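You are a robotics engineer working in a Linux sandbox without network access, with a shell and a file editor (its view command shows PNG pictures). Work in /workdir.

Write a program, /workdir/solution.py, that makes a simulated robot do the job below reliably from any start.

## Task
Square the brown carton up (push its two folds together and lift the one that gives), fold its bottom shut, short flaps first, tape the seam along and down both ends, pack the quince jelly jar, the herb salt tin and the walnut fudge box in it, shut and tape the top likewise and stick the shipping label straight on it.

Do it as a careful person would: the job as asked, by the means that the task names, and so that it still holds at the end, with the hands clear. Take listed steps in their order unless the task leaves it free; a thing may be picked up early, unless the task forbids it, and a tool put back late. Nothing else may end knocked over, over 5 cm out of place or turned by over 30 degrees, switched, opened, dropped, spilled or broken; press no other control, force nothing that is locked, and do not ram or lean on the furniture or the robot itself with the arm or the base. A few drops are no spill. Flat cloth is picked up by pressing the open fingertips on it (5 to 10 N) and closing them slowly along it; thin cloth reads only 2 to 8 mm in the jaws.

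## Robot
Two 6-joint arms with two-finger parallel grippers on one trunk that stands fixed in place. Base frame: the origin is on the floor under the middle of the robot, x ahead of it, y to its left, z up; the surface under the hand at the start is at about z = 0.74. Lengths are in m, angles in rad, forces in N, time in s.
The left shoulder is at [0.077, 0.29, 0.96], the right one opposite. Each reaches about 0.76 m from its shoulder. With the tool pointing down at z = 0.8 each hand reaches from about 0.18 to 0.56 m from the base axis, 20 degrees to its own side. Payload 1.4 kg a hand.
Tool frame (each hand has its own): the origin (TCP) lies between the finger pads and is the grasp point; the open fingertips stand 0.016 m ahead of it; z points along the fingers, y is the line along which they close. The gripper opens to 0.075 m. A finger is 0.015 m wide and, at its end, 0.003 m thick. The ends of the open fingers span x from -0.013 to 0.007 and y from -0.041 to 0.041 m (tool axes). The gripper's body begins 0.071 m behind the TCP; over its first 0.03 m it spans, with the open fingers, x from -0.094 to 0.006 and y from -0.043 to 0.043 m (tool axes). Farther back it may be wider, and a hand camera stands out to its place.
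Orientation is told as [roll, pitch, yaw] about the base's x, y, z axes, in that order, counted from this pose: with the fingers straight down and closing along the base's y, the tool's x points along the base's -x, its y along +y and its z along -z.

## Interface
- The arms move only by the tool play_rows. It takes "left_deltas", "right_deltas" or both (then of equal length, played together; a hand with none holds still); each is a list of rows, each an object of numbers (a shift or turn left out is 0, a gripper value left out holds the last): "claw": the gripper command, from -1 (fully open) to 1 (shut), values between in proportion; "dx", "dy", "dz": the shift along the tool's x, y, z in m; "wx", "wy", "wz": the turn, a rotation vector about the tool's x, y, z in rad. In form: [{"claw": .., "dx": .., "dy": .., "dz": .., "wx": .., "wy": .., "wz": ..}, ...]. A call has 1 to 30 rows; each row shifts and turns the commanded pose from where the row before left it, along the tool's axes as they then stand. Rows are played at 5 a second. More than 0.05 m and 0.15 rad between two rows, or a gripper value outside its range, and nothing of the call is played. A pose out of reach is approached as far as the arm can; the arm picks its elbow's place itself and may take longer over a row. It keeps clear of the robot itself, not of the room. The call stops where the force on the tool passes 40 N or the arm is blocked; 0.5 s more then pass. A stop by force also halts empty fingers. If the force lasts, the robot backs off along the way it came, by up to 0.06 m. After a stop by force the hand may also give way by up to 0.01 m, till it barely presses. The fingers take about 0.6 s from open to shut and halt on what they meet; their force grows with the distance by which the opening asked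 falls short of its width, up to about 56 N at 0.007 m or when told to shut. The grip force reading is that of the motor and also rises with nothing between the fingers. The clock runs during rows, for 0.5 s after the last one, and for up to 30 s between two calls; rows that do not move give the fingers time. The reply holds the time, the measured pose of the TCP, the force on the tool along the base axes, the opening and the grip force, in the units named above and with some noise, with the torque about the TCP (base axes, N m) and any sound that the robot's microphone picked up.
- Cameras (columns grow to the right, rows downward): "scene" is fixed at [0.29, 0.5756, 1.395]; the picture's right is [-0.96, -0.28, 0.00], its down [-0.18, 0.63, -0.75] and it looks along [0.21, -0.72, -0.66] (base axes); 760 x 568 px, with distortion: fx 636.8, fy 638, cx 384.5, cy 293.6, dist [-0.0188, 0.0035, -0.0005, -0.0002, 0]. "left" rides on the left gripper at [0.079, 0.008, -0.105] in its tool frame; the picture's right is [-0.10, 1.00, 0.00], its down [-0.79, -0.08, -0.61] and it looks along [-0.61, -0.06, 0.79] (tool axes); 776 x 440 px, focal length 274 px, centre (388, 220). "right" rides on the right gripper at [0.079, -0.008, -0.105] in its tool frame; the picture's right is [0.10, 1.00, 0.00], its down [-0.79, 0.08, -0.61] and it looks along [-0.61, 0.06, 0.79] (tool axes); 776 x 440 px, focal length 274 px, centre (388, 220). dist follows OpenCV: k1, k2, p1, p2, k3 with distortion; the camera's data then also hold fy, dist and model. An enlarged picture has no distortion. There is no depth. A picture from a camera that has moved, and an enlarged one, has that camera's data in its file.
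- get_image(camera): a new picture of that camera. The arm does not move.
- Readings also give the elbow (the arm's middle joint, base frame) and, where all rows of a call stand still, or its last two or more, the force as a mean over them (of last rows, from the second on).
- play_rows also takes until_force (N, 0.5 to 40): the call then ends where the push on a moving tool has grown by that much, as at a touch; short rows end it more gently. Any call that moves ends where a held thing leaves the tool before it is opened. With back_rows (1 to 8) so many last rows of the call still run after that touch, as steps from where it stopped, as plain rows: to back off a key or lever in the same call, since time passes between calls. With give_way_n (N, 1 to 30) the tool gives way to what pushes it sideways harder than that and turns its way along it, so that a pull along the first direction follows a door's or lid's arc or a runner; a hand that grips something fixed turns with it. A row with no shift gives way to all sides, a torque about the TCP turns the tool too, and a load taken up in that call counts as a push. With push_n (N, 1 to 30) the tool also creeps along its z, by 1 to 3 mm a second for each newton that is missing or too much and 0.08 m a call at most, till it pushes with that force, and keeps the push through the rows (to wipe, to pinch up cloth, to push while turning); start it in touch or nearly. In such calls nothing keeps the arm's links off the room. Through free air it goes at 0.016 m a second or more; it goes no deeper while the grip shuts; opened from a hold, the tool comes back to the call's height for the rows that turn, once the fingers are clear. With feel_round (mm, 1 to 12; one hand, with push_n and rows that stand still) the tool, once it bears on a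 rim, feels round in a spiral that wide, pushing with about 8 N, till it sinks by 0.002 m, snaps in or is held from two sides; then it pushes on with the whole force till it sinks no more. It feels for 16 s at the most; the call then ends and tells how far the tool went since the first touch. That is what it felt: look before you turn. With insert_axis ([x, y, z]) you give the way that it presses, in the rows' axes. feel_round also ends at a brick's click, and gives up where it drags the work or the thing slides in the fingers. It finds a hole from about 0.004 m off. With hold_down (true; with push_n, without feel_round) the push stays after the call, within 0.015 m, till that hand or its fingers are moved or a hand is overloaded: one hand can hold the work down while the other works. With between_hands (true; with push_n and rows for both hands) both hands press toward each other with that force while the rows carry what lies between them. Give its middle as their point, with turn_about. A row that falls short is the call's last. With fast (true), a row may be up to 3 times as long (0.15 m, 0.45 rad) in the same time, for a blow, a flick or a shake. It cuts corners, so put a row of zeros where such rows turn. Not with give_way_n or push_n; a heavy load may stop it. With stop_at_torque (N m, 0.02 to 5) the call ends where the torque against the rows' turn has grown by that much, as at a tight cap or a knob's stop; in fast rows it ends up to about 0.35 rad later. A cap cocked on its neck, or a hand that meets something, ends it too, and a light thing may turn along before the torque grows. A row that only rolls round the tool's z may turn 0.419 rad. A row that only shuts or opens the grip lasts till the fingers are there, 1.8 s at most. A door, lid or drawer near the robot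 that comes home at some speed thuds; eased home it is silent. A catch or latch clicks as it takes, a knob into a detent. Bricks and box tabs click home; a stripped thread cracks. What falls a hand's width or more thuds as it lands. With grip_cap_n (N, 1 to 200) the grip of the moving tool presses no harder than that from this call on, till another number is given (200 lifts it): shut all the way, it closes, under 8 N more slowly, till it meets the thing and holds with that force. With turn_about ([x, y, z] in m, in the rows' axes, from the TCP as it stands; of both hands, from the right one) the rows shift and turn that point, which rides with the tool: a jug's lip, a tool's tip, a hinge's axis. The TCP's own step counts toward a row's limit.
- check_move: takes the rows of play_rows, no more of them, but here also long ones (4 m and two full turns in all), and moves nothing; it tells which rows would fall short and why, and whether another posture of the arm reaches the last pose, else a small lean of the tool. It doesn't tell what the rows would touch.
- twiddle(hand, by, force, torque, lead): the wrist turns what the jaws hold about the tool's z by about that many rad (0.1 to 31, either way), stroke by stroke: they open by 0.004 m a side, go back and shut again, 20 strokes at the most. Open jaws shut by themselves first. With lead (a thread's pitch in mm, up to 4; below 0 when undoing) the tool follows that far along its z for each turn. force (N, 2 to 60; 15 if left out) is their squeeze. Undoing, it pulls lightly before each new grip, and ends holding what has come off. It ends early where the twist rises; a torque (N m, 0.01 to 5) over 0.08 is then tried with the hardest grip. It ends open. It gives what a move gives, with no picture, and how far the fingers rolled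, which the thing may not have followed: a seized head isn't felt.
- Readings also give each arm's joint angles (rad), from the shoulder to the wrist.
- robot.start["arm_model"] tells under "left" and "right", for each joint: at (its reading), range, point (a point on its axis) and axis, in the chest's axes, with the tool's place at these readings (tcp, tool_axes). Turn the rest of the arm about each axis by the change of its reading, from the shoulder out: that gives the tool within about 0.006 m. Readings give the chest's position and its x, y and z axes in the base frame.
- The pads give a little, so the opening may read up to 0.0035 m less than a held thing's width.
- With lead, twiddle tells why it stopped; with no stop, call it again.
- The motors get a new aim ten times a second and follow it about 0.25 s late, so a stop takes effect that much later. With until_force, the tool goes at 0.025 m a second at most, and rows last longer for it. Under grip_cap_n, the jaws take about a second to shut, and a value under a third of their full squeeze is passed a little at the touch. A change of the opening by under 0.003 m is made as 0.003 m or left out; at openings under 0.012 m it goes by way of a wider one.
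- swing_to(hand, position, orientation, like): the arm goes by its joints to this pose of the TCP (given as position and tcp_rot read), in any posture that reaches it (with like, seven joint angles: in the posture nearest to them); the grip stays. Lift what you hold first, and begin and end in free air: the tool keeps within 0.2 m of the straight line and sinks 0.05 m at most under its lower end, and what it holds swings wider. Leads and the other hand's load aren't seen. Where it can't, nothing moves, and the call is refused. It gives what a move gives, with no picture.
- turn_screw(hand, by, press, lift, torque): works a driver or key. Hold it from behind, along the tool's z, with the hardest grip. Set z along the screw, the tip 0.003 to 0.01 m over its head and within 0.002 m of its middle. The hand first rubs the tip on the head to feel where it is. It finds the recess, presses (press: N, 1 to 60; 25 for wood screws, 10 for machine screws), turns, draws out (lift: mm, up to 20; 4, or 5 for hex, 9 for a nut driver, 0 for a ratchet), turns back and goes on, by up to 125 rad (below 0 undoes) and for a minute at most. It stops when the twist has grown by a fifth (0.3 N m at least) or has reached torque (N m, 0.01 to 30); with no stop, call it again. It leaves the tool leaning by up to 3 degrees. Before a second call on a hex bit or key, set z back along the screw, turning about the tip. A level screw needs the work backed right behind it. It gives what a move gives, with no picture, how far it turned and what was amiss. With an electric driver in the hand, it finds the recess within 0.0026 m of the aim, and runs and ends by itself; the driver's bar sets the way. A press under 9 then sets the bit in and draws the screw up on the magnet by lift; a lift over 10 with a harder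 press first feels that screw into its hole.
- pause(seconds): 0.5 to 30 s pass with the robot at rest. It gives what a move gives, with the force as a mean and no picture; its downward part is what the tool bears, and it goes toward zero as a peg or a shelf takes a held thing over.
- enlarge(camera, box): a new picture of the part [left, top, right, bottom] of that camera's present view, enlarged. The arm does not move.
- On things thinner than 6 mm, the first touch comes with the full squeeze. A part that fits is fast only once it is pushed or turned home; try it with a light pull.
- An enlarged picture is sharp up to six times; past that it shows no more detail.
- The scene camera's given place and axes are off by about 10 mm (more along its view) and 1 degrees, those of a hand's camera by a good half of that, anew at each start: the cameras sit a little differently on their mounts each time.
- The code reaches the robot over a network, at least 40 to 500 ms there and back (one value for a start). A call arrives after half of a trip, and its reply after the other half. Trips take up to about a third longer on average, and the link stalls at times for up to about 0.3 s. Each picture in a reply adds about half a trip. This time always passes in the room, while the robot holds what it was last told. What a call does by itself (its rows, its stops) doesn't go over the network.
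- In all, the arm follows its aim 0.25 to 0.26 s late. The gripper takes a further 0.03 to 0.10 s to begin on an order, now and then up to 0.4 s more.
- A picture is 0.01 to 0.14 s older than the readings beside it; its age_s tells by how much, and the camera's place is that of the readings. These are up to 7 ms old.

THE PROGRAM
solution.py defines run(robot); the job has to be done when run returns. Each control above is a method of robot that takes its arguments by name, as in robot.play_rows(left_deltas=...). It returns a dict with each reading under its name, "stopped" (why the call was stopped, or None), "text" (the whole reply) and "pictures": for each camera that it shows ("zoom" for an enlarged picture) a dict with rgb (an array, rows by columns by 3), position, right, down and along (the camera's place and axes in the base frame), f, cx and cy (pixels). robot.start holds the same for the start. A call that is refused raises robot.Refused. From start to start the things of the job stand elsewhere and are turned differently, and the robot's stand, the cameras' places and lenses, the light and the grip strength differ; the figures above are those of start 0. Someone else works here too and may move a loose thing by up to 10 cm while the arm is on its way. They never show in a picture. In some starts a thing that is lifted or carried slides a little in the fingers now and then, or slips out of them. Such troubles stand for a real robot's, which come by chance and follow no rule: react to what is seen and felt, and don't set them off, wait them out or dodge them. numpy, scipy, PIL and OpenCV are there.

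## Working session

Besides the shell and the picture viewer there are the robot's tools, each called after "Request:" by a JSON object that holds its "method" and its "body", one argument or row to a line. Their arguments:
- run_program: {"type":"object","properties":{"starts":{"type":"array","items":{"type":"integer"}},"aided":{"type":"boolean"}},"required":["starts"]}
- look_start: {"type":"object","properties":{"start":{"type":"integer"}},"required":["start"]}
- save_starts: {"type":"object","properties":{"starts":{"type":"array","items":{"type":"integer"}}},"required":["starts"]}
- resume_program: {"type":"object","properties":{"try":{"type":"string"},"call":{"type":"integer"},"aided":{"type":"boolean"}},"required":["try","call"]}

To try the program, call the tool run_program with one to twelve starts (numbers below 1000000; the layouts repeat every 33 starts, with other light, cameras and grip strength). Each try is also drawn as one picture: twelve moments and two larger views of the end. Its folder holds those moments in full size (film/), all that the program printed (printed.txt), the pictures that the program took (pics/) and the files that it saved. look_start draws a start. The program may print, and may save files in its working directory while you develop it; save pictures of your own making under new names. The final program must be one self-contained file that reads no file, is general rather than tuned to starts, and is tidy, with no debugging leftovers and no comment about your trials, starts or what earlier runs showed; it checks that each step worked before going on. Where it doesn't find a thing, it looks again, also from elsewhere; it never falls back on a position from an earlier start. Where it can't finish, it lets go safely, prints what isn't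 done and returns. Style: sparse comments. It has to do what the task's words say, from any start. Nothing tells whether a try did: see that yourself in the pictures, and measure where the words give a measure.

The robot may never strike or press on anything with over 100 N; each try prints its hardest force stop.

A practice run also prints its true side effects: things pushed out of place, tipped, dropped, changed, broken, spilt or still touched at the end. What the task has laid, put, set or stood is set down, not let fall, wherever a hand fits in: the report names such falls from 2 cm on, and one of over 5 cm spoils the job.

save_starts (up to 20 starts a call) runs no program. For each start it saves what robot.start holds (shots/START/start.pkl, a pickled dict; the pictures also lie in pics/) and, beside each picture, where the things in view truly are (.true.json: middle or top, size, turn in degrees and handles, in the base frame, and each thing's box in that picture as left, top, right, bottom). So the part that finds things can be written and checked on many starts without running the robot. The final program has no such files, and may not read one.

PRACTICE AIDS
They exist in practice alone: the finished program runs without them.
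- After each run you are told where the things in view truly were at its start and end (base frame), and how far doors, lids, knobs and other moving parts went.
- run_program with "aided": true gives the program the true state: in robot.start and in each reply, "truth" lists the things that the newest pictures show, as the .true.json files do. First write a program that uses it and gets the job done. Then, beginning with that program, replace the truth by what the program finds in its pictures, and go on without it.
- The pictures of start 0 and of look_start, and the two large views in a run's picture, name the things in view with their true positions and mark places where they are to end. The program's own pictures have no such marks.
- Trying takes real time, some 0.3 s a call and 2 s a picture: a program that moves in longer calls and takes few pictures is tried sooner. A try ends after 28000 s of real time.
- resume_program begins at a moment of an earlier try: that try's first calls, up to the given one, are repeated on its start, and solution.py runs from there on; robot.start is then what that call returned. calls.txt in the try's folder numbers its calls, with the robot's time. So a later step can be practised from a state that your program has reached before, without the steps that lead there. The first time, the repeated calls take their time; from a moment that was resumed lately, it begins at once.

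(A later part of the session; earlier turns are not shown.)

```bash
cd /workdir && cat src/e_camera.py src/f_survey.py src/g_seeing.py
```

```text
# ---------------------------------------------------------------- pictures

def camera_pose(data):
    u, _, v = np.linalg.svd(np.c_[data['right'], data['down'], data['along']])
    return pose(u @ v, data['position'])


def polygon(solid):
    _, half, radius = solid
    if not radius:
        return half[:2] * [[1, 1], [-1, 1], [-1, -1], [1, -1]]
    return rings([0, 0], radius + half[0], [0], 24)[:, :2]


def pierces(solids, eye, rays):
    """Which of the rays from the eye meet a solid."""
    hit = np.zeros(len(rays), bool)
    for solid in solids:
        frame, half, _ = solid
        corners = polygon(solid)
        outward = unit(np.cross(np.c_[np.roll(corners, -1, 0) - corners, np.zeros(len(corners))], EZ))
        normals = np.vstack([outward, EZ, -EZ])
        room = np.r_[(outward[:, :2] * corners).sum(1), half[2], half[2]] - normals @ apply(frame, eye)
        slope = normals @ frame[:3, :3] @ rays.T
        t = room[:, None] / np.where(slope == 0, 1e-12, slope)
        hit |= np.where(slope < 0, t, 0).max(0) < np.where(slope >= 0, t, np.inf).min(0)
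    return hit


def outline(solids, eye, spacing):
    """Points on the solids' joint outline as the eye sees it, the way out at each, and the solid it belongs to."""
    points, directions, owners = [], [], []
    for k, solid in enumerate(solids):
        flat = polygon(solid)
        low, high = (apply(inv(solid[0]), np.c_[flat, np.full(len(flat), s * solid[1][2])]) for s in (-1, 1))
        starts = np.vstack([low, high, low])
        spans = np.vstack([np.roll(low, -1, 0), np.roll(high, -1, 0), high]) - starts
        counts = np.round(np.linalg.norm(spans, axis=1) / spacing + 0.25 * bool(solid[2])).astype(int)
        edge = np.repeat(np.arange(len(counts)), counts)
        part = (np.arange(len(edge)) - (np.cumsum(counts) - counts)[edge] + 0.5) / counts[edge]
        points.append(starts[edge] + spans[edge] * part[:, None])
        directions.append(spans[edge])
        owners.append(np.full(len(edge), k))
    P = np.vstack(points)
    side = unit(np.cross(np.vstack(directions), P - eye))
    one, other = (pierces(solids, eye, P + s * 1e-4 * side - eye) for s in (1, -1))
    keep = one != other
    return P[keep], np.where(one[:, None], -side, side)[keep], np.concatenate(owners)[keep]


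class View:
    """A picture as logarithms (red over green, green over blue, lightness), without what the robot hides."""

    def __init__(self, camera, data, T, blockers):
        self.camera, self.T, self.rgb = camera, T, data['rgb']
        self.f, self.centre = data['f'], np.array([data['cx'], data['cy']]) - 0.5
        height, width = self.rgb.shape[:2]
        rows, columns = grid(np.arange(1.5, height, 4), np.arange(1.5, width, 4))
        hidden = pierces(blockers, self.eye, self.rays(np.c_[columns, rows]) @ T[:3, :3].T)
        hidden = cv2.dilate(hidden.reshape(len(set(rows)), -1).astype(np.uint8), np.ones((3, 3)))
        self.free = cv2.resize(hidden, (width, height), interpolation=cv2.INTER_NEAREST) == 0
        red, green, blue = np.log(cv2.GaussianBlur(self.rgb.astype(np.float32), (0, 0), 0.6) + 4).transpose(2, 0, 1)
        self.colour = np.dstack([red - green, green - blue, (red + green + blue) / 3])
        self.colour[~self.free] = np.nan

    @property
    def eye(self):
        return self.T[:3, 3]

    def rays(self, pixels):
        return np.c_[(pixels - self.centre) / self.f, np.ones(len(pixels))]

    def pixels(self, P):
        Y = (P - self.eye) @ self.T[:3, :3]
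        return np.where(Y[..., 2:] > 0.02, Y[..., :2] / np.maximum(Y[..., 2:], 0.02) * self.f + self.centre, -99)

    def pixel_size(self, P):
        return np.linalg.norm(P - self.eye, axis=-1) / self.f

    def tinted(self, tint, blur=0.0):
        F = self.colour @ np.float32(tint)
        if blur > 0.8:
            weight = cv2.GaussianBlur(self.free.astype(np.float32), (0, 0), blur)
            F = np.where(self.free, cv2.GaussianBlur(np.nan_to_num(F), (0, 0), blur) / (weight + 1e-6), np.nan)
        return F

    def read(self, F, P, order=1):
        return map_coordinates(F, np.moveaxis(self.pixels(P)[..., ::-1], -1, 0), order=order, cval=np.nan)

    def edges(self, solids, tint, reach):
        """Outline points in view, their ways out, solids, and how far out the tint drops (nan where it doesn't)."""
        P, side, owner = outline(solids, self.eye, 0.006)
        if not len(P):
            return P, side, owner, np.zeros(0)
        half = np.maximum(reach / 5, 1.6 * self.pixel_size(P))[:, None, None]
        F = self.tinted(tint, 0.35 * np.median(half[:, 0, 0] / self.pixel_size(P)))
        across = np.linspace(-reach, reach, 25)
        line = P[:, None] + across[:, None] * side[:, None]
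        along = unit(np.cross(side, P - self.eye))[:, None] * 0.0015
        drop = sum(self.read(F, line + k * along - half * side[:, None]) -
                   self.read(F, line + k * along + half * side[:, None]) for k in (-1, 0, 1)) / 3
        seen = np.isfinite(drop[:, 9:16]).all(1)
        drop = drop[seen]
        k = np.clip(np.nan_to_num(np.minimum(drop, 1 + drop / 9) * (1 - 0.4 * (across / reach) ** 2)).argmax(1), 3, 21)
        near = np.take_along_axis(drop, k[:, None] + np.arange(-3, 4), 1)
        peak = np.nan_to_num(near).argmax(1)
        a, b, c = np.take_along_axis(near, np.clip(peak, 1, 5)[:, None] + np.arange(-1, 2), 1).T
        offset = across[k + peak - 3] + (a - c) / np.minimum(a - 2 * b + c, -1e-9) * reach / 24
        return P[seen], side[seen], owner[seen], np.where((b > 0.35) & (b >= a) & (b >= c), offset, np.nan)


def scan(views, model, guesses, radius, step):
    """The best of the guesses (x, y, ...), each shifted all over a disc, and how much of its outline is there.

    model(guess) lists the parts of a thing, each as its solids and the tint under which they stand out.
    """
    dx, dy = grid(*[np.arange(-round(radius / step), round(radius / step) + 1) * step] * 2)
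    shifts = np.c_[dx, dy, 0 * dx][np.hypot(dx, dy) <= radius + 1e-6]
    middle = np.r_[guesses[0][:2], TABLE]
    maps = [[view.tinted(tint, 0.35 * step / view.pixel_size(middle)) for view in views]
            for _, tint in model(guesses[0])]
    best = (-1, guesses[0])
    for x in guesses:
        found, seen = 0, 25
        for (solids, _), pictures in zip(model(x), maps):
            for view, F in zip(views, pictures):
                P, side, _ = (part[::1 + len(part) // 40] for part in outline(solids, view.eye, 0.008))
                inner, outer = (view.read(F, P + s * step * side + shifts[:, None], 0) for s in (-0.9, 0.9))
                drop = np.clip(inner - outer, -0.5, 1) - 0.6 * np.clip(np.abs(inner - outer) - 3, 0, 1)
                found, seen = found + np.nansum(drop, 1), seen + np.isfinite(drop).sum(1)
        k = np.argmax(found / seen)
        if (found / seen)[k] > best[0]:
            best = ((found / seen)[k], np.r_[x[:2] + shifts[k, :2], x[2:]])
    return best[1], best[0]


def fit(views, model, x, spread, reaches=(.012, .008, .004, .003)):
    """Fits a model's outline to the views. Returns its numbers, the share of outline found, and their errors."""
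    x, first, prior = np.array(x, float), np.array(x, float), np.array(spread) ** -2.0
    for reach in reaches:
        slopes, offsets, weights = [], [], []
        for (solids, tint), *others in zip(model(x), *(model(x + d) for d in np.eye(len(x)) * 1e-5)):
            moves = [inv(np.array([s[0] for s in other])) @ np.array([s[0] for s in solids]) for other, _ in others]
            for view in views:
                P, side, owner, offset = view.edges(solids, tint, reach)
                slopes.append(np.array([((M[owner, :3, :3] @ P[..., None])[..., 0] + M[owner, :3, 3] - P) * side
                                        for M in moves]).sum(-1).T / 1e-5)
                offsets.append(offset)
                weights.append(np.full(len(P), 0.0012 ** -2 * 8 / (30 + len(P))))
        J, offset, weight = np.vstack(slopes), np.concatenate(offsets), np.concatenate(weights)
        weight, offset = np.where(np.isfinite(offset), weight, 0), np.nan_to_num(offset, nan=1.0)
        step = np.zeros(len(x))
        for _ in range(6):
            w = weight / (1 + ((offset - J @ step) / (reach / 3 + 0.0005)) ** 2) ** 2
            H = J.T @ (J * w[:, None]) + np.diag(prior)
            step = np.linalg.solve(H, J.T @ (w * offset) + prior * (first - x))
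        x = x + step
    share = (np.abs(offset - J @ step) < 0.0025).sum() / (len(offset) + 5)
    return x, share, np.sqrt(np.diag(np.linalg.inv(H)))


def view_pose(rig, hand, target, direction, distance, spread=24):
    """A free pose from which the hand's camera sees the target, beside the fingers, along about that direction."""
    arm = rig[hand]
    sight = axes(direction, [.3, .5, .1])
    sights, cost = variants(sight, (sight[:, 0], spread), (sight[:, 1], spread), weight=0.6)
    sights, cost = sights[::3], cost[::3]
    u, v, roll = grid((-.5, 0, .5), (-.45, -.25), rad(np.arange(0, 360, 20)))
    inside = rz(roll) @ np.array([axes([a, b, 1], EX).T for a, b in zip(u, v)])
    cameras = pose(sights[:, None] @ inside, (target - sights[:, :, 2] * distance)[:, None])
    options = cameras.reshape(-1, 4, 4) @ inv(arm.mount @ arm.lens)
    cost = (cost[:, None] + abs(u) * 0.2).ravel()
    cost += 0.05 * np.abs(ik(hand, options)[0] - ik(hand, arm.aim)[0]).max(1)
    points = np.vstack([hand_points(OPEN), arm.load])
    return options[select(hand, 'look', options, [(np.eye(4), rig.solids(hand))], points, cost, 0.03)]
# ---------------------------------------------------------------- getting to know the robot and the table

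ASIDE = {hand: fk(hand, np.array([-.7, -.3, 1.9, 1.1, 1.57, 0])) for hand in HANDS}
UNKNOWN = {'low': box(np.eye(4), [.2, -1, .7], [1.2, 1, .85]), 'far': box(np.eye(4), [.6, -1, .7], [1.2, 1, 1.1])}
SIGHTS = {'right': [(.45, -.17)] * 8 + [(.45, -.55)] * 2, 'left': [(.45, -.15)] * 8 + [(.45, .15)] * 2}


def survey_poses(rig, hand):
    """Postures as unlike one another as can be, from each of which the camera looks at the table."""
    q = np.random.default_rng(0).uniform([-.7, -.6, .9, -.8, .6, -1.8], [1.2, 1.1, 2.5, 1.35, 2.5, 1.8], (60000, 6))
    T = fk(hand, q)
    q = q[(T[:, 2, 3] > 0.88) & (T[:, 0, 3] > 0.24) & (T[:, 2, 2] < -0.3)]
    chosen = []
    for target in SIGHTS[hand][::-1]:
        u, v, depth = apply(inv(fk(hand, q) @ rig[hand].lens), [*target, TABLE]).T
        good = q[(abs(u) < 0.45 * depth) & (abs(v / depth + 0.28) < 0.17) & (abs(depth - 0.37) < 0.11)][:600]
        good = good[clearance(hand, good, hand_points(OPEN), rig.solids(hand), most=0.05) > 0.035]
        others = np.array(chosen or [good.mean(0)])
        chosen.append(good[np.linalg.norm((good[:, None] - others) * [2, 2, 2, 1.5, 1.5, 1], axis=2).min(1).argmax()])
    order = [ik(hand, rig[hand].aim)[0]]
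    while chosen:
        order.append(chosen.pop(int(np.argmin(np.linalg.norm(np.array(chosen) - order[-1], axis=1)))))
    return fk(hand, np.array(order[1:]))


def look_around(rig):
    """Views from all cameras, and the joint angles read at each."""
    views, angles = [], []
    rig.things['unknown'] = UNKNOWN
    rig.travel(**ASIDE, jaws=dict.fromkeys(HANDS, OPEN))
    for hand in HANDS:
        for T in survey_poses(rig, hand):
            rig.travel(**{hand: T})
            views.append(rig.view(hand, margin=0.004))
            angles.append(rig[hand].joints())
        rig.travel(**{hand: ASIDE[hand]})
    del rig.things['unknown']
    return views + [rig.view('scene', margin=0.015)], np.array(angles)


# How far off may be: each arm's joints and camera, the scene camera, the trunk, and the flat carton.
DOUBT = np.r_[np.tile(np.r_[rad([.8, .8, 1, 1.5, 2, 4]), [.006] * 3, rad([.5] * 3)], 2),
              np.tile(np.r_[[.01] * 3, rad([1.2] * 3)], 2), 1, 1, 1]


ROUNDS = ((15, 0), (5, 0), (3, 0), (8, .03), (6, .02), (4, .012), (2, .008), (1.2, .004), (.8, .003))


def skew(A, B, u, v):
    """By what angle the rays u and v of the cameras A and B miss each other."""
    u, v, t = (A[..., :3, :3] @ u[..., None])[..., 0], (B[..., :3, :3] @ v[..., None])[..., 0], (B - A)[..., :3, 3]
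    a, b = np.cross(t, u), np.cross(t, v)
    return (a * v).sum(1) / np.sqrt((a * a + b * b).sum(1))


def matches(views):
    """Pairs of views and their rays to the same features."""
    sift, rays, looks, pairs = cv2.SIFT_create(1500, contrastThreshold=0.012), [], [], []
    for view in views:
        mask = cv2.erode(view.free.astype(np.uint8), np.ones((13, 13)))
        spots, look = sift.detectAndCompute(cv2.cvtColor(view.rgb, cv2.COLOR_RGB2GRAY), mask)
        rays.append(view.rays(np.array([spot.pt for spot in spots]) - 0.25))
        looks.append(np.sqrt(look / look.sum(1, keepdims=True)))
    for i, j in zip(*np.triu_indices(len(views), 1)):
        unlike = 2 - 2 * looks[i] @ looks[j].T
        first, second = np.partition(unlike, 1, axis=1)[:, :2].T
        mate = unlike.argmin(1)
        sure = (first < 0.6 * second) & (unlike.argmin(0)[mate] == np.arange(len(mate)))
        u, v = rays[i][sure], rays[j][mate[sure]]
        near = np.abs(skew(views[i].T, views[j].T, u, v)) < 0.15
        u, v = u[near], v[near]
        if len(u) >= 12:
            agree = cv2.findEssentialMat(u[:, :2], v[:, :2], np.eye(3), cv2.RANSAC, .999, 1.2 / views[i].f)[1]
            if agree is not None and agree.sum() >= 10:
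                pairs += [(i, j, u[k], v[k]) for k in np.flatnonzero(agree)[::1 + agree.sum() // 40]]
    need(len(pairs) > 200, 'the cameras see too little to be calibrated')
    return [np.array(column) for column in zip(*pairs)]


def calibrate(rig, views, angles):
    """Finds the joints' offsets and the cameras' true places from features and from the flat carton's outline."""
    scene, focal = views[-1].T, views[0].f
    i, j, u, v = matches(views[:-1])

    def trunk(x):
        return nudge(shift(EZ * 0.96), x[30:36]) @ shift(-EZ * 0.96)

    def cameras(x):
        arms = [trunk(x) @ nudge(fk(hand, q + y[:6]), y[6:]) @ rig[hand].lens
                for hand, q, y in zip(HANDS, np.split(angles, 2), np.split(x[:24], 2))]
        return np.vstack([*arms, [nudge(scene, x[24:30])]])

    def misses(x, sightings):
        C = cameras(x)
        parts = [skew(C[i], C[j], u, v) * focal]
        for k, P, normals in sightings:
            Y = apply(inv(C[k]) @ planar(*x[36:]), P)
            parts.append((unit(Y) * normals).sum(1) * views[k].f)
        return np.concatenate(parts)

    def sighting(k, reach):
        P, side, _, offset = views[k].edges(*flat_carton(x[36:])[0], reach)
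        P, side, offset = (part[np.isfinite(offset)] for part in (P, side, offset))
        normals = unit(np.cross(P + side * offset[:, None] - views[k].eye, np.cross(side, P - views[k].eye)))
        return k, apply(inv(planar(*x[36:])), P), normals @ views[k].T[:3, :3]

    x = np.zeros(39)
    for scale, reach in ROUNDS:
        if reach and not x[36:].any():
            x[36:] = find_flat(views[:-1])
        sightings = [sighting(k, reach) for k in range(len(views)) if reach]
        for _ in range(2):
            r = misses(x, sightings)
            J = np.array([misses(x + d, sightings) - r for d in np.eye(39) * 1e-6]).T / 1e-6
            w = 0.3 / (scale ** 2 + r ** 2)
            x -= np.linalg.solve(J.T @ (J * w[:, None]) + np.diag(DOUBT ** -2), J.T @ (w * r) + x / DOUBT ** 2)
        for view, T in zip(views, cameras(x)):
            view.T = T
    need(np.median(np.abs(r)) < 1, 'the cameras could not be calibrated')
    rig.scene_fix = views[-1].T @ inv(scene) @ rig.scene_fix
    for arm, y in zip(rig.arms.values(), (x[:12], x[12:24])):
        arm.offsets, arm.mount, arm.trunk = y[:6], nudge(np.eye(4), y[6:]), trunk(x)
        arm.sync()
    rig.debug_cal(x, r[:len(i)], r[len(i):])
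    return x[36:]
# ---------------------------------------------------------------- seeing the things

# Weights on a view's colours under which each kind of surface stands out from the table by about 1.
CARDBOARD, LIT_CARDBOARD = (0, 3, .5), (0, 1.5, 1.2)
PURPLE, GOLD, GREEN, RED, LIGHT, DARK = (0, -1.5, 0), (-.5, 1.5, 1), (-2.5, .3, 0), (1, -1, 0), (0, -.5, 1), (0, 0, -1)
FLAT = rad(2)


def plate(T, lo, hi, z):
    return box(T, [*lo, z - 1e-4], [*hi, z])


def disc(T, radius, z):
    return cylinder(T, radius, z - 1e-4, z)


def flat_carton(x):
    panels = Carton(planar(*x), FLAT).panels()
    return [([plate(T, lo[:2], hi[:2], lo[2]) for name, T, lo, hi in panels if np.ravel(name)[0] in ('left', 'back')],
             LIT_CARDBOARD)]


def appearance(name):
    """The model of a loose thing, by its x, y and yaw."""
    def model(x):
        T = planar(*x)
        if name == 'box':
            return [(list(solids_of(name, T).values()), PURPLE)]
        if name == 'jar':
            return [([disc(T, .0235, .073)], GOLD)]
        if name == 'tin':
            return [([disc(T, .0265, .059)], (0, 0, 1.3)), ([cylinder(T, .0255, 0, .04)], GREEN)]
        if name == 'gun':
            return [([box(T, [-.149, -.027, .014], [-.026, -.007, .044]), disc(T @ shift([.037, .008, 0]), .0365, .053)], RED)]
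        return [([plate(T, -LABEL / 2, LABEL / 2, LABEL_HEIGHT)], LIGHT)]
    return model


SYMMETRY = {'box': np.pi, 'jar': 0, 'tin': 0, 'gun': 2 * np.pi, 'label': np.pi}


def find(views, name, middle, radius):
    """Looks for a thing all over a disc. Returns its x, y and yaw, and the share of its outline that is there."""
    model, step = appearance(name), 0.008
    yaws = np.arange(0, SYMMETRY[name] + 1e-6, rad(8 if name == 'gun' else 15))
    x = scan(views, model, [(*middle, yaw) for yaw in yaws], radius, step)[0]
    return fit(views, model, x, (.02, .02, .2 if SYMMETRY[name] else 1e-6))[:2]


def find_flat(views):
    """The flat carton's x, y and yaw; the slots between its flaps tell which way round it lies."""
    def sheet(x):
        return [([plate(planar(*x), [-.177, -.125], [.177, .125], .01)], CARDBOARD)]

    x, score = scan(views[::2], sheet, [(.45, -.17, yaw) for yaw in rad(np.arange(0, 180, 8))], 0.3, 0.016)
    need(score > 0.3, 'the flat carton is not to be seen')
    x = fit(views, sheet, x, (.03, .03, .2), (.02, .012))[0]
    ways = [np.r_[x[:2] - rz(yaw)[:2, 0] * SHORT / 2, yaw] for yaw in (x[2], x[2] - np.pi)]
    return max((fit(views, flat_carton, x, (.03, .03, .2)) for x in ways), key=lambda f: f[1])[0]


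def fit_carton(views, c, radius):
    """Fits the carton's place and folds. Returns it, the share of its outline that is there, and the error left."""
    middle, flat = c.middle(), c.angle == FLAT
    loose = [(name, end) for name in CREASE for end in ENDS if not flat and c.flaps.get((name, end)) != np.pi / 2]
    stiff = flat or len(loose) < 8
    spread = [.02, .02, .15, 1e-4 if flat else .02 if stiff else .15, *(.2 if end == 'bottom' else .06 for _, end in loose)]

    def shaped(x):
        return c.but(planar(*x[:3], 0) @ shift(-middle * [1, 1, 0]) @ c.frame, c.angle + x[3] * (not flat),
                     {key: c.flaps.get(key, 0) + bend for key, bend in zip(loose, x[4:])})

    def model(x):
        s = shaped(x)
        return flat_carton([*s.frame[:2, 3], heading(s.frame[:3, 0])]) if flat else [(list(s.solids().values()), CARDBOARD)]

    x = np.r_[middle[:2], np.zeros(len(spread) - 2)]
    if radius:
        x = scan(views, model, [x + turn * np.eye(len(x))[2] for turn in rad(np.arange(-24, 25, 8))], radius, 0.01)[0]
    x, share, errors = fit(views, model, x, spread, (.02, .012, .008, .005, .004))
    return shaped(x), share, np.linalg.norm(errors[:4] * [1, 1, .1, .07])


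def plan_view(views, things):
    """Cells on the table's plane, and how much lighter than the table each mostly looks (nan at known things)."""
    cells = np.stack(np.meshgrid(np.arange(10, 90) / 100, np.arange(-100, 55) / 100, [TABLE]), -1)[:, :, 0]
    known = [solid for solids in things.values() for solid in solids.values()]
    away = np.min([distance(solid, cells + EZ * z) for solid in known for z in (.005, .03)], 0)
    beside = np.min([distance(solid, cells) for solid in things['carton'].values()], 0) < 0.06
    layers = []
    for camera in {view.camera for view in views}:
        light = np.array([np.where(pierces(known, view.eye, cells.reshape(-1, 3) - view.eye).reshape(away.shape),
                                   np.nan, view.read(view.tinted((0, 1, 1), 1.5), cells, 0))
                          for view in views if view.camera == camera])
        layers += list(light - np.nanmedian(light[:, beside & (away > 0.02)]))
    return cells, np.where(away > 0.025, np.ma.median(np.ma.masked_invalid(layers), 0).filled(np.nan), np.nan)


def map_table(views, things, middle):
    """A frame on the table's right front corner (x to the back), its width, and boxes round unknown things on it."""
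    cells, light = plan_view(views, things)
    along, deep = np.meshgrid(np.arange(-100, 101) / 100, np.arange(-35, 36) / 100)

    def turned(yaw):
        P = apply(planar(*middle, yaw), np.stack([deep, along, 0 * deep], -1))
        return map_coordinates(light, (P - cells[0, 0])[..., 1::-1].transpose(2, 0, 1) * 100, order=1, cval=np.nan)

    def edge(F):
        step = np.nansum(np.clip(F[:-2] - F[2:], -0.25, 0.25), 1)
        return step.max(), step.argmax() + 1

    yaw = max(rad(np.arange(-60, 60, 1.0)), key=lambda yaw: edge(turned(yaw)[:30, 50:150])[0])
    F = turned(yaw)
    front = edge(F[:30, 50:150])[1]
    right, left = (1 - edge(side[:70])[1] / 100 for side in (F[front:].T, F[front:].T[::-1]))
    table, others = planar(*middle, yaw) @ shift([deep[front, 0], -right, 0]), {}
    P = apply(inv(table), cells)
    on = (P[..., 0] > 0.03) & (P[..., 1] > 0.03) & (P[..., 1] < right + left - 0.03) & (cells[..., 0] > 0.2)
    odd = cv2.morphologyEx(np.uint8(on & ((light > 0.6) | (light < -0.45))), cv2.MORPH_OPEN, np.ones((5, 5)))
    count, patches = cv2.connectedComponents(odd)
    for k in range(1, count):
        lo, hi = P[patches == k].min(0), P[patches == k].max(0)
        others[k] = box(table, lo, hi + EZ * min((hi - lo).max() / 2, 0.2))
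    return table, right + left, others
```

```bash
cd /workdir && cat src/h_carton.py
```

```text
# ---------------------------------------------------------------- squaring up and moving the carton

SPOT = {False: (0.445, -0.185, rad(135)), True: (0.467, -0.19, rad(135))}
TURNED = (0.425, -0.18, rad(112))
PAD = np.array([.003, -OPEN / 2, .011])
EDGE = EY * (CREASE['front'] + FLAP)
SPLAY = rad(-18)
MOVABLE = ('carton', 'gun', *GOODS)


def beyond_tips(width):
    points = hand_points(width)
    return points[points[:, 2] < -0.01]


def touch_options(point, R, *turns):
    options, cost = variants(R, *turns)
    return pose(options, -options @ point), cost


def on_fold(angle, out=0.0, up=0.0):
    """Where a pad lies on the right wall, next to the fold that gives, in the carton's frame."""
    lean = rad(np.interp(angle, [2, 5, 18, 50, 100], [22, 23, 40, 40, 22]))
    W = Carton(np.eye(4), rad(angle)).wall('right')[0]
    point = apply(W, [np.interp(angle, [15, 50], [.1415, .1285]), -.072, -CARD]) + [out, 0, up]
    return pose(axes([-np.sin(lean), 0, -np.cos(lean)], -EY), point)


def on_strip(y, z):
    return shift([.022, y, z])


def plan_opening(rig, C):
    """How the left hand pins the lower flap and the right one lifts the fold, and the merit of that."""
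    solids = rig.solids(without=MOVABLE)
    pins, cost = touch_options(TIP, axes([.4, .62, -1], -EX), (EX, 7), ([0, .85, .53], 30), (EZ, 12))
    stages = [(C @ on_strip(*p), solids) for p in ((-.117, .004), (-.145, .03))]
    stages.append((stages[0][0], TRUNK, C[:3, :3] @ [0, 2, -8]))
    k, merit = best_of('left', pins, stages, beyond_tips(0), 0, cost, 0.012)
    solids.update(arm_solids('left', stages[0][0] @ pins[k], 0))
    pads, cost = touch_options(PAD, np.eye(3), (EY, 55), (EZ, 14), (EX, 7))
    stages = [(C @ on_fold(*p), solids) for p in ((2, .01, .035), (2, .01), (18,), (50,), (48, .02, .04), (103,))]
    j, other = best_of('right', pads, stages, beyond_tips(OPEN), 0, cost, 0.012)
    return pins[k], pads[j], min(merit, other)


def plan_slide(rig, C, D):
    """The two hands' poses against the flat carton's folds, in its frame, and their merit."""
    holds, merit = {}, 1
    for hand, x, ways in (('left', -.111, [axes([.35, 0, -1], -EX)]),
                          ('right', .256, [axes(-EZ, EX), axes([.5, 0, -1], -EY)])):
        options, cost = touch_options(TIP, ways, (EY, 15), (EX, 45), (EZ, 20))
        stages = [(T @ shift([x + SIDE[hand] * .008, 0, up]), rig.solids(without=MOVABLE, flat=Carton(T, FLAT).solids()))
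                  for T, up in ((C, .04), (C, 0), (D, 0))]
        k, own = best_of(hand, options, stages, beyond_tips(0), 0, cost, 0.015)
        holds[hand], merit = shift([x, 0, .002]) @ options[k], min(merit, own)
    return holds, merit


def flat_goal(rig):
    """The nearest place for the flat carton at which it can be opened and stood up."""
    C = rig.carton.frame
    x, y, turn = grid(np.arange(-2, 5) * .025, np.arange(-4, 2) * .03, rad([-20, -10, 0, 10, 20]))
    costs = np.hypot(np.hypot(x, y), turn * 0.25) * 3
    rim = shell([-.11, -.127, .005], [.255, .127, .005], .03)
    best = (0.1, None)
    for k in np.argsort(costs):
        D = shift([x[k], y[k], 0]) @ C @ shift(EX * .07) @ pose(rz(turn[k])) @ shift(-EX * .07)
        worth = 0.6 if costs[k] else 1
        if best[0] >= min(worth - costs[k], 0.35):
            break
        if costs[k] and (rig.on_table(apply(D, [[.022, -.14, 0], [.26, -.072, 0]])).min() < 0.005 or
                         rig.room(apply(D, rim), MOVABLE).min() < 0.02):
            continue
        merit = plan_opening(rig, D)[2]
        if merit > best[0]:
            merit = min(merit, plan_standing(rig, Carton(D, rad(45)))[0], plan_slide(rig, C, D)[1] if costs[k] else 1)
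        best = max(best, (min(merit, worth) - costs[k], D), key=lambda pair: pair[0])
    need(best[1] is not None, 'the flat carton lies out of reach')
    return best[1]


def slide_flat(rig, D):
    C = rig.carton.frame
    holds, merit = plan_slide(rig, C, D)
    need(merit > 0.1, 'the flat carton cannot be slid')

    def both(T, out=0.0, up=0.0):
        return {hand: T @ shift([SIDE[hand] * out, 0, up]) @ holds[hand] for hand in HANDS}

    def squeeze(T, force, down):
        return {hand: T[:3, :3] @ [-SIDE[hand] * force, 0, -down] for hand in HANDS}

    rig.travel(**both(C, .01, .04), jaws=dict.fromkeys(HANDS, 0))
    rig.move(**both(C, .01), step=.015, pushes=squeeze(C, 0, 1.5))
    rig.move(**both(C), step=.005, pushes=squeeze(C, 3.5, 1.5))
    rig.move(**both(D), step=.01, turn=.03, pushes=squeeze(D, 3.5, 1.5))
    rig.move(**both(D, .01), step=.01, pushes=squeeze(D, 0, 0))
    rig.move(**both(D, .01, .05))
    return rig.see_carton(Carton(D, FLAT))


def feel_height(rig, hand, T, push):
    """Presses the fingertips down at T, and tells how high over the table they come to rest."""
    rig.move(**{hand: T}, step=0.005, pushes={hand: push})
    rig.press(2, **{hand: push})
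    return apply(rig[hand].now(), TIP)[2] - TABLE


def open_up(rig):
    """Pins the lower flap's bare strip, pushes the right fold toward the left one and lifts it till the walls give."""
    c = rig.carton
    pin, pad, merit = plan_opening(rig, c.frame)
    need(merit > 0.1, 'the flat carton lies out of reach')
    rig['right'].point = PAD
    rig.travel(left=c.frame @ on_strip(-.145, .035) @ pin, right=c.frame @ on_fold(2, .01, .035) @ pad,
               jaws={'left': 0, 'right': OPEN})
    C = rig.see_carton(c).frame
    if gap(C, c.frame)[0] > 0.015:
        return rig.carton
    down = C[:3, :3] @ [0, 1, -4]
    table = feel_height(rig, 'left', C @ on_strip(-.143, 0) @ pin, down)
    for height in (.007, .0055, .0085, .007):
        rig.move(left=C @ on_strip(-.138, table + .013) @ pin, pushes={'left': 0 * EZ})
        rig.move(left=C @ on_strip(-.134, table + height) @ pin, step=.005)
        rig.settle('left', within=0.001)
        rig.move(left=C @ on_strip(-.118, table + height) @ pin, step=.005)
        found = feel_height(rig, 'left', C @ on_strip(-.118, table + CARD) @ pin, down) - table
        rig.debug(f'pin {table:.4f} {found:.4f}')
        if abs(found - CARD) < 0.0022:
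            break
    rig.move(right=[C @ on_fold(2, *p) @ pad for p in ((.01, .015), (.007,))], step=.01,
             pushes={'right': -EZ * 0.5})
    rig.press(left=2 * down)
    rig.move(right=C @ on_fold(2) @ pad, step=.005, pushes={'right': C[:3, :3] @ [-2, -.4, 0]})
    rig.move(right=[C @ on_fold(t) @ pad for t in np.linspace(3, 103, 60)], step=.02, turn=.1)
    rig.debug('opened')
    rig.move(right=[C @ on_fold(*p) @ pad for p in (*((t, .004) for t in np.linspace(95, 48, 7)), (48, .02, .05))],
             step=.025, pushes={'right': 0 * EZ})
    rig.press(left=0 * EZ)
    rig.move(left=C @ on_strip(-.155, .04) @ pin)
    rig['right'].point = TIP
    rig.travel(left=REST['left'])
    return rig.see_carton(Carton(C, rad(45)), Carton(C, FLAT), Carton(C, rad(22)))


def slanted(slant, side):
    """The tool's axes with the jaws astride a flap, coming in over its free edge at a slant."""
    z = np.c_[np.sin(rad(slant)), -np.cos(rad(slant)), 0 * slant]
    y = side[:, None] * EZ
    return np.stack([np.cross(y, z), y, z], -1)


def pinches(slants, places, depth):
    """Ways to take a flap by its faces, in the flap's frame, with the slant and the place of each."""
    slant, place, side = grid(slants, places, (-1, 1))
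    tips = np.c_[place, 0 * place + FLAP - depth, 0 * place]
    return pose(slanted(slant, side), tips) @ shift(-TIP), slant, place


def tilted(E, degrees):
    """The carton's frame when it is tilted about the far edge of its lowest flap, which lies at E."""
    return E @ pose(rx(-rad(degrees))) @ shift(-EDGE)


def astride(F, degrees, aside):
    """A flap's frame, tipped outward about its free edge and shifted to its outer side."""
    return F @ shift(EY * FLAP) @ pose(rx(-rad(degrees))) @ shift([0, -FLAP, -aside])


def rising(c, lift):
    """The states of the half-open carton on its way from lying to standing at the work spot."""
    goal = standing(*SPOT[False], c.angle)
    first, last = c.frame @ shift(EDGE), goal.frame @ shift(EDGE) @ pose(rx(np.pi / 2))
    way = [(0, 34, 0), (.05, 38, .6), (.25, 45, 1), (.5, 52, 1), (.75, 62, 1), (1, 72, .5), (1, 72, 0), (1, 90, 0)]
    return [c.but(tilted(raised(between(first, last, t), up * lift), tilt), flaps={BACK: SPLAY}) for t, tilt, up in way]


def before_flap(c, pitch):
    return shift(EZ * .015 - c.frame[:3, 1] * .035) @ astride(c.flap(*BACK), pitch, .022)


def plan_standing(rig, c):
    """The merit of the right hand's best hold on the upper long flap, that hold, its pitch, and the carton's way."""
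    holds, slant, place = pinches(range(-56, 57, 8), (-.06, -.03, 0, .03, .06), 0.035)
    around, best = rig.solids(without=MOVABLE), (-9, None, None, None)
    for lift, pitch in zip(*grid((.03, .06, .09), (40, 52))):
        way, extra = rising(c, lift), lift + 0.005 * pitch - 0.23
        stages = [(T, {**around, **s.solids([BACK])})
                  for T, s in ((before_flap(c, pitch), c), *((s.flap(*BACK), s) for s in way))]
        k, merit = best_of('right', holds, stages, hand_points(.02), 0, abs(place) * 2 + abs(slant) * .002, 0.012)
        merit = min(merit, rig.room(np.vstack([s.points() for s in way]), MOVABLE).min() / 0.025)
        best = max(best, (merit - extra, holds[k], pitch, way), key=lambda plan: plan[0])
        if merit > 0.7:
            break
    return best


def stand_up(rig):
    """The right hand takes the half-open carton by its upper long flap and stands it bottom up."""
    c = rig.carton
    merit, H, pitch, way = plan_standing(rig, c)
    need(merit > 0, 'the right hand finds no way to stand the carton up')
    A = astride(c.flap(*BACK), pitch, .022) @ H
    rig.travel(right=before_flap(c, pitch) @ H, jaws={'right': OPEN})
    rig.move(right=A, step=.015)
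    skews = np.linspace(pitch, 0, 7)
    widths = 0.035 * np.sin(rad(skews)) + 0.004
    path = [astride(c.but(tilted(c.frame @ shift(EDGE), .7 * (pitch - skew))).flap(*BACK, -rad(.3 * (pitch - skew))),
                    skew, (width - 0.004) / 2) @ H for skew, width in zip(skews, widths)]
    rig.play({'right': [between(A, path[0], .5), path[0], path[0], *path, path[-1], path[-1]]},
             {'right': [widths[0] + .004] * 3 + [*widths[1:-1], 0]})
    need(rig['right'].width > 0.0008, 'the flap is not between the fingers')
    poses = [s.flap(*BACK) @ H for s in way]
    for part in (poses[1:6], poses[6:]):
        rig.move(right=part, step=.022)
    rig.debug('stood')
    rig.play({'right': [poses[-1]] * 3}, {'right': 0.05})
    rig.move(right=raised(poses[-1], 0.012) @ shift(-EZ * 0.06))
    return rig.see_carton(way[-1].but(flaps={BACK: rad(-8)}))


def square_up(rig, most):
    """Both hands take a long flap and push the two sharp folds together, past square, so that it stays square."""
    c, flaps = rig.carton, {'right': BACK, 'left': FRONT}
    holds, slant, place = pinches(range(-48, 49, 8), (-.06, -.03, 0, .03, .06), 0.035)

    def sheared(angle, up=0.006):
        s = standing(*SPOT[False], rad(angle))
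        return s.but(raised(s.frame, up), flaps=dict.fromkeys(flaps.values(), SPLAY))

    states = [c.but(raised(c.frame, 0.006), flaps=dict.fromkeys(flaps.values(), SPLAY)), sheared(95), sheared(most)]
    H = {}
    for hand, flap in flaps.items():
        stages = [(s.flap(*flap) @ shift(EY * out), {**rig.solids(carton=s.solids([flap])),
                                                     **(arm_solids('right', s.flap(*BACK) @ H['right'], .02) if H else {})})
                  for s, out in ((states[0], .04), *((s, 0) for s in states))]
        H[hand] = holds[select(hand, 'square the carton', holds, stages, hand_points(.02),
                               abs(place) * 2 + abs(slant) * .002)]

    def both(states):
        return {hand: [s.flap(*flap) @ H[hand] for s in states] for hand, flap in flaps.items()}

    A = {hand: astride(c.flap(*flap), np.degrees(c.flaps.get(flap, 0) - SPLAY), 0) @ H[hand] for hand, flap in flaps.items()}
    rig.travel(**{hand: T @ shift(-EZ * .055) for hand, T in A.items()}, jaws=dict.fromkeys(HANDS, .06))
    rig.move(**A, step=.02)
    rig.together(both([states[0].but(c.frame)]), jaws=dict.fromkeys(HANDS, 0))
    rig.press(2, left=0 * EZ)
    need(min(arm.width for arm in rig.arms.values()) > 0.0008, 'a flap is not between the fingers')
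    rig.together(both([states[0], *map(sheared, np.linspace(np.degrees(c.angle) + 10, most, 11))]), .02)
    rig.debug('sheared')
    rig.together(both([*map(sheared, np.linspace(most, 88, 6)), sheared(88, 0)]), .02)
    rig.play({hand: [rig[hand].aim] * 3 for hand in HANDS}, dict.fromkeys(HANDS, .05))
    rig.move(**{hand: raised(rig[hand].aim, .012) @ shift(-EZ * .075) for hand in HANDS})
    return rig.see_carton(standing(*SPOT[False], rad(88)))


def turn_over(rig):
    """Two fingertips lift the carton by its ends and roll it toward its heavy, shut side. Returns how it then lies."""
    c, lid = rig.carton, rig.carton.lid()
    first = lid[2, 2] > 0.5
    pivot = apply(lid, [0, 0, -.075])
    start, end = planar(*pivot[:2], heading(lid[:3, 0]), pivot[2]), planar(*TURNED, .818)
    top = .888 if first else .856
    way = [(0, pivot[2], 0, 0), (.15, (pivot[2] + top) / 2 + .005, 10, 10), (.5, top, 36, 36), (1, top - .015, 65, 65),
           (1, end[2, 3], 65, 90)]
    frames = [between(start, end, t) for t, *_ in way]
    frames = [raised(P, z - P[2, 3]) for P, (_, z, *_) in zip(frames, way)]
    H = {}
    for hand in HANDS:
        inward = EX * SIDE[hand]
        F = shift(-inward * (LONG / 2 + CARD))
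        stages = [(start @ shift(-inward * .02) @ F, rig.solids())]
        for P, (*_, turn, roll) in zip(frames, way):
            T = P @ pose(rx(rad(turn))) @ F
            body = c.but(P @ pose(rx(rad(roll))) @ inv(start) @ c.frame).solids()
            stages += [(T, rig.solids(carton=body)), (T, TRUNK, P[:3, :3] @ inward * 7)]
        hold, merit = choose(hand, stages, lambda R: 0.3 * np.abs(np.arccos(R[..., 2] @ inward) - rad(55)))
        need(merit > 0.1, f'the {hand} hand finds no way to turn the carton over')
        H[hand] = F @ hold

    def both(P, turn, out=0.0):
        return {hand: P @ pose(rx(rad(turn)), -EX * SIDE[hand] * out) @ H[hand] for hand in HANDS}

    def squeeze(P, force, up=0.0):
        return {hand: P[:3, 0] * SIDE[hand] * force + EZ * up for hand in HANDS}

    rig.travel(**both(start, 0, .02), jaws=dict.fromkeys(HANDS, 0))
    rig.move(**both(start, 0, .004), step=.01)
    rig.settle(*HANDS)
    rig.move(**both(start, 0), step=.005, pushes=squeeze(start, 7))
    for P, (*_, turn, roll) in zip(frames[1:], way[1:]):
        rig.together(both(P, turn), .015, .09, pushes=squeeze(P, 7, .6 * (roll < 90)))
        rig.debug(f'turn {roll}')
    rig.press(**squeeze(end, 0))
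    rig.move(**both(end, 65, .03), step=.012)
    upright = standing(*TURNED, packed=True)
    on_side, shut = (c.but(end @ pose(rx(rad(roll))) @ inv(start) @ c.frame) for roll in (90 * first, 0))
    rig.things['carton'] = {**upright.solids(), 'side': box(end, [-.11, -.11, -.1], [.11, .11, .075])}
    rig.travel(**REST)
    return rig.see_carton(upright, on_side.resting(), shut.resting(), radius=0.08)


def shift_carton(rig, goal):
    """The right hand slides the open carton to the goal by an upright flap."""
    c = rig.carton
    holds, slant, place = pinches(range(-48, 49, 8), (-.04, -.02, 0, .02, .04), .03)
    stages = [(raised(s.flap(*BACK, 0), up), rig.solids('right', carton=s.solids([BACK])))
              for s in (c, goal) for up in (0, .04)]
    H = holds[select('right', 'slide the carton', holds, stages, hand_points(.04), abs(slant) * .003 + abs(place) * 3)]
    A, B = c.flap(*BACK, 0) @ H, goal.flap(*BACK, 0) @ H
    over = c.flap(*BACK) @ H
    rig.travel(right=raised(over, 0.045), jaws={'right': 0.05})
    rig.move(right=[over, A], step=0.02)
    rig.settle('right')
    rig.play({'right': [A] * 5}, {'right': [.03, .015, .005, 0]})
    need(rig['right'].width > 0.0008, 'the flap is not between the fingers')
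    rig.move(right=[raised(between(A, B, t), 0.003) for t in (.2, .8)] + [B], step=0.015, turn=0.07)
    rig.settle('right')
    rig.play({'right': [B] * 4}, {'right': 0.04})
    rig.move(right=raised(B, 0.045))
    return rig.see_carton(goal)
```

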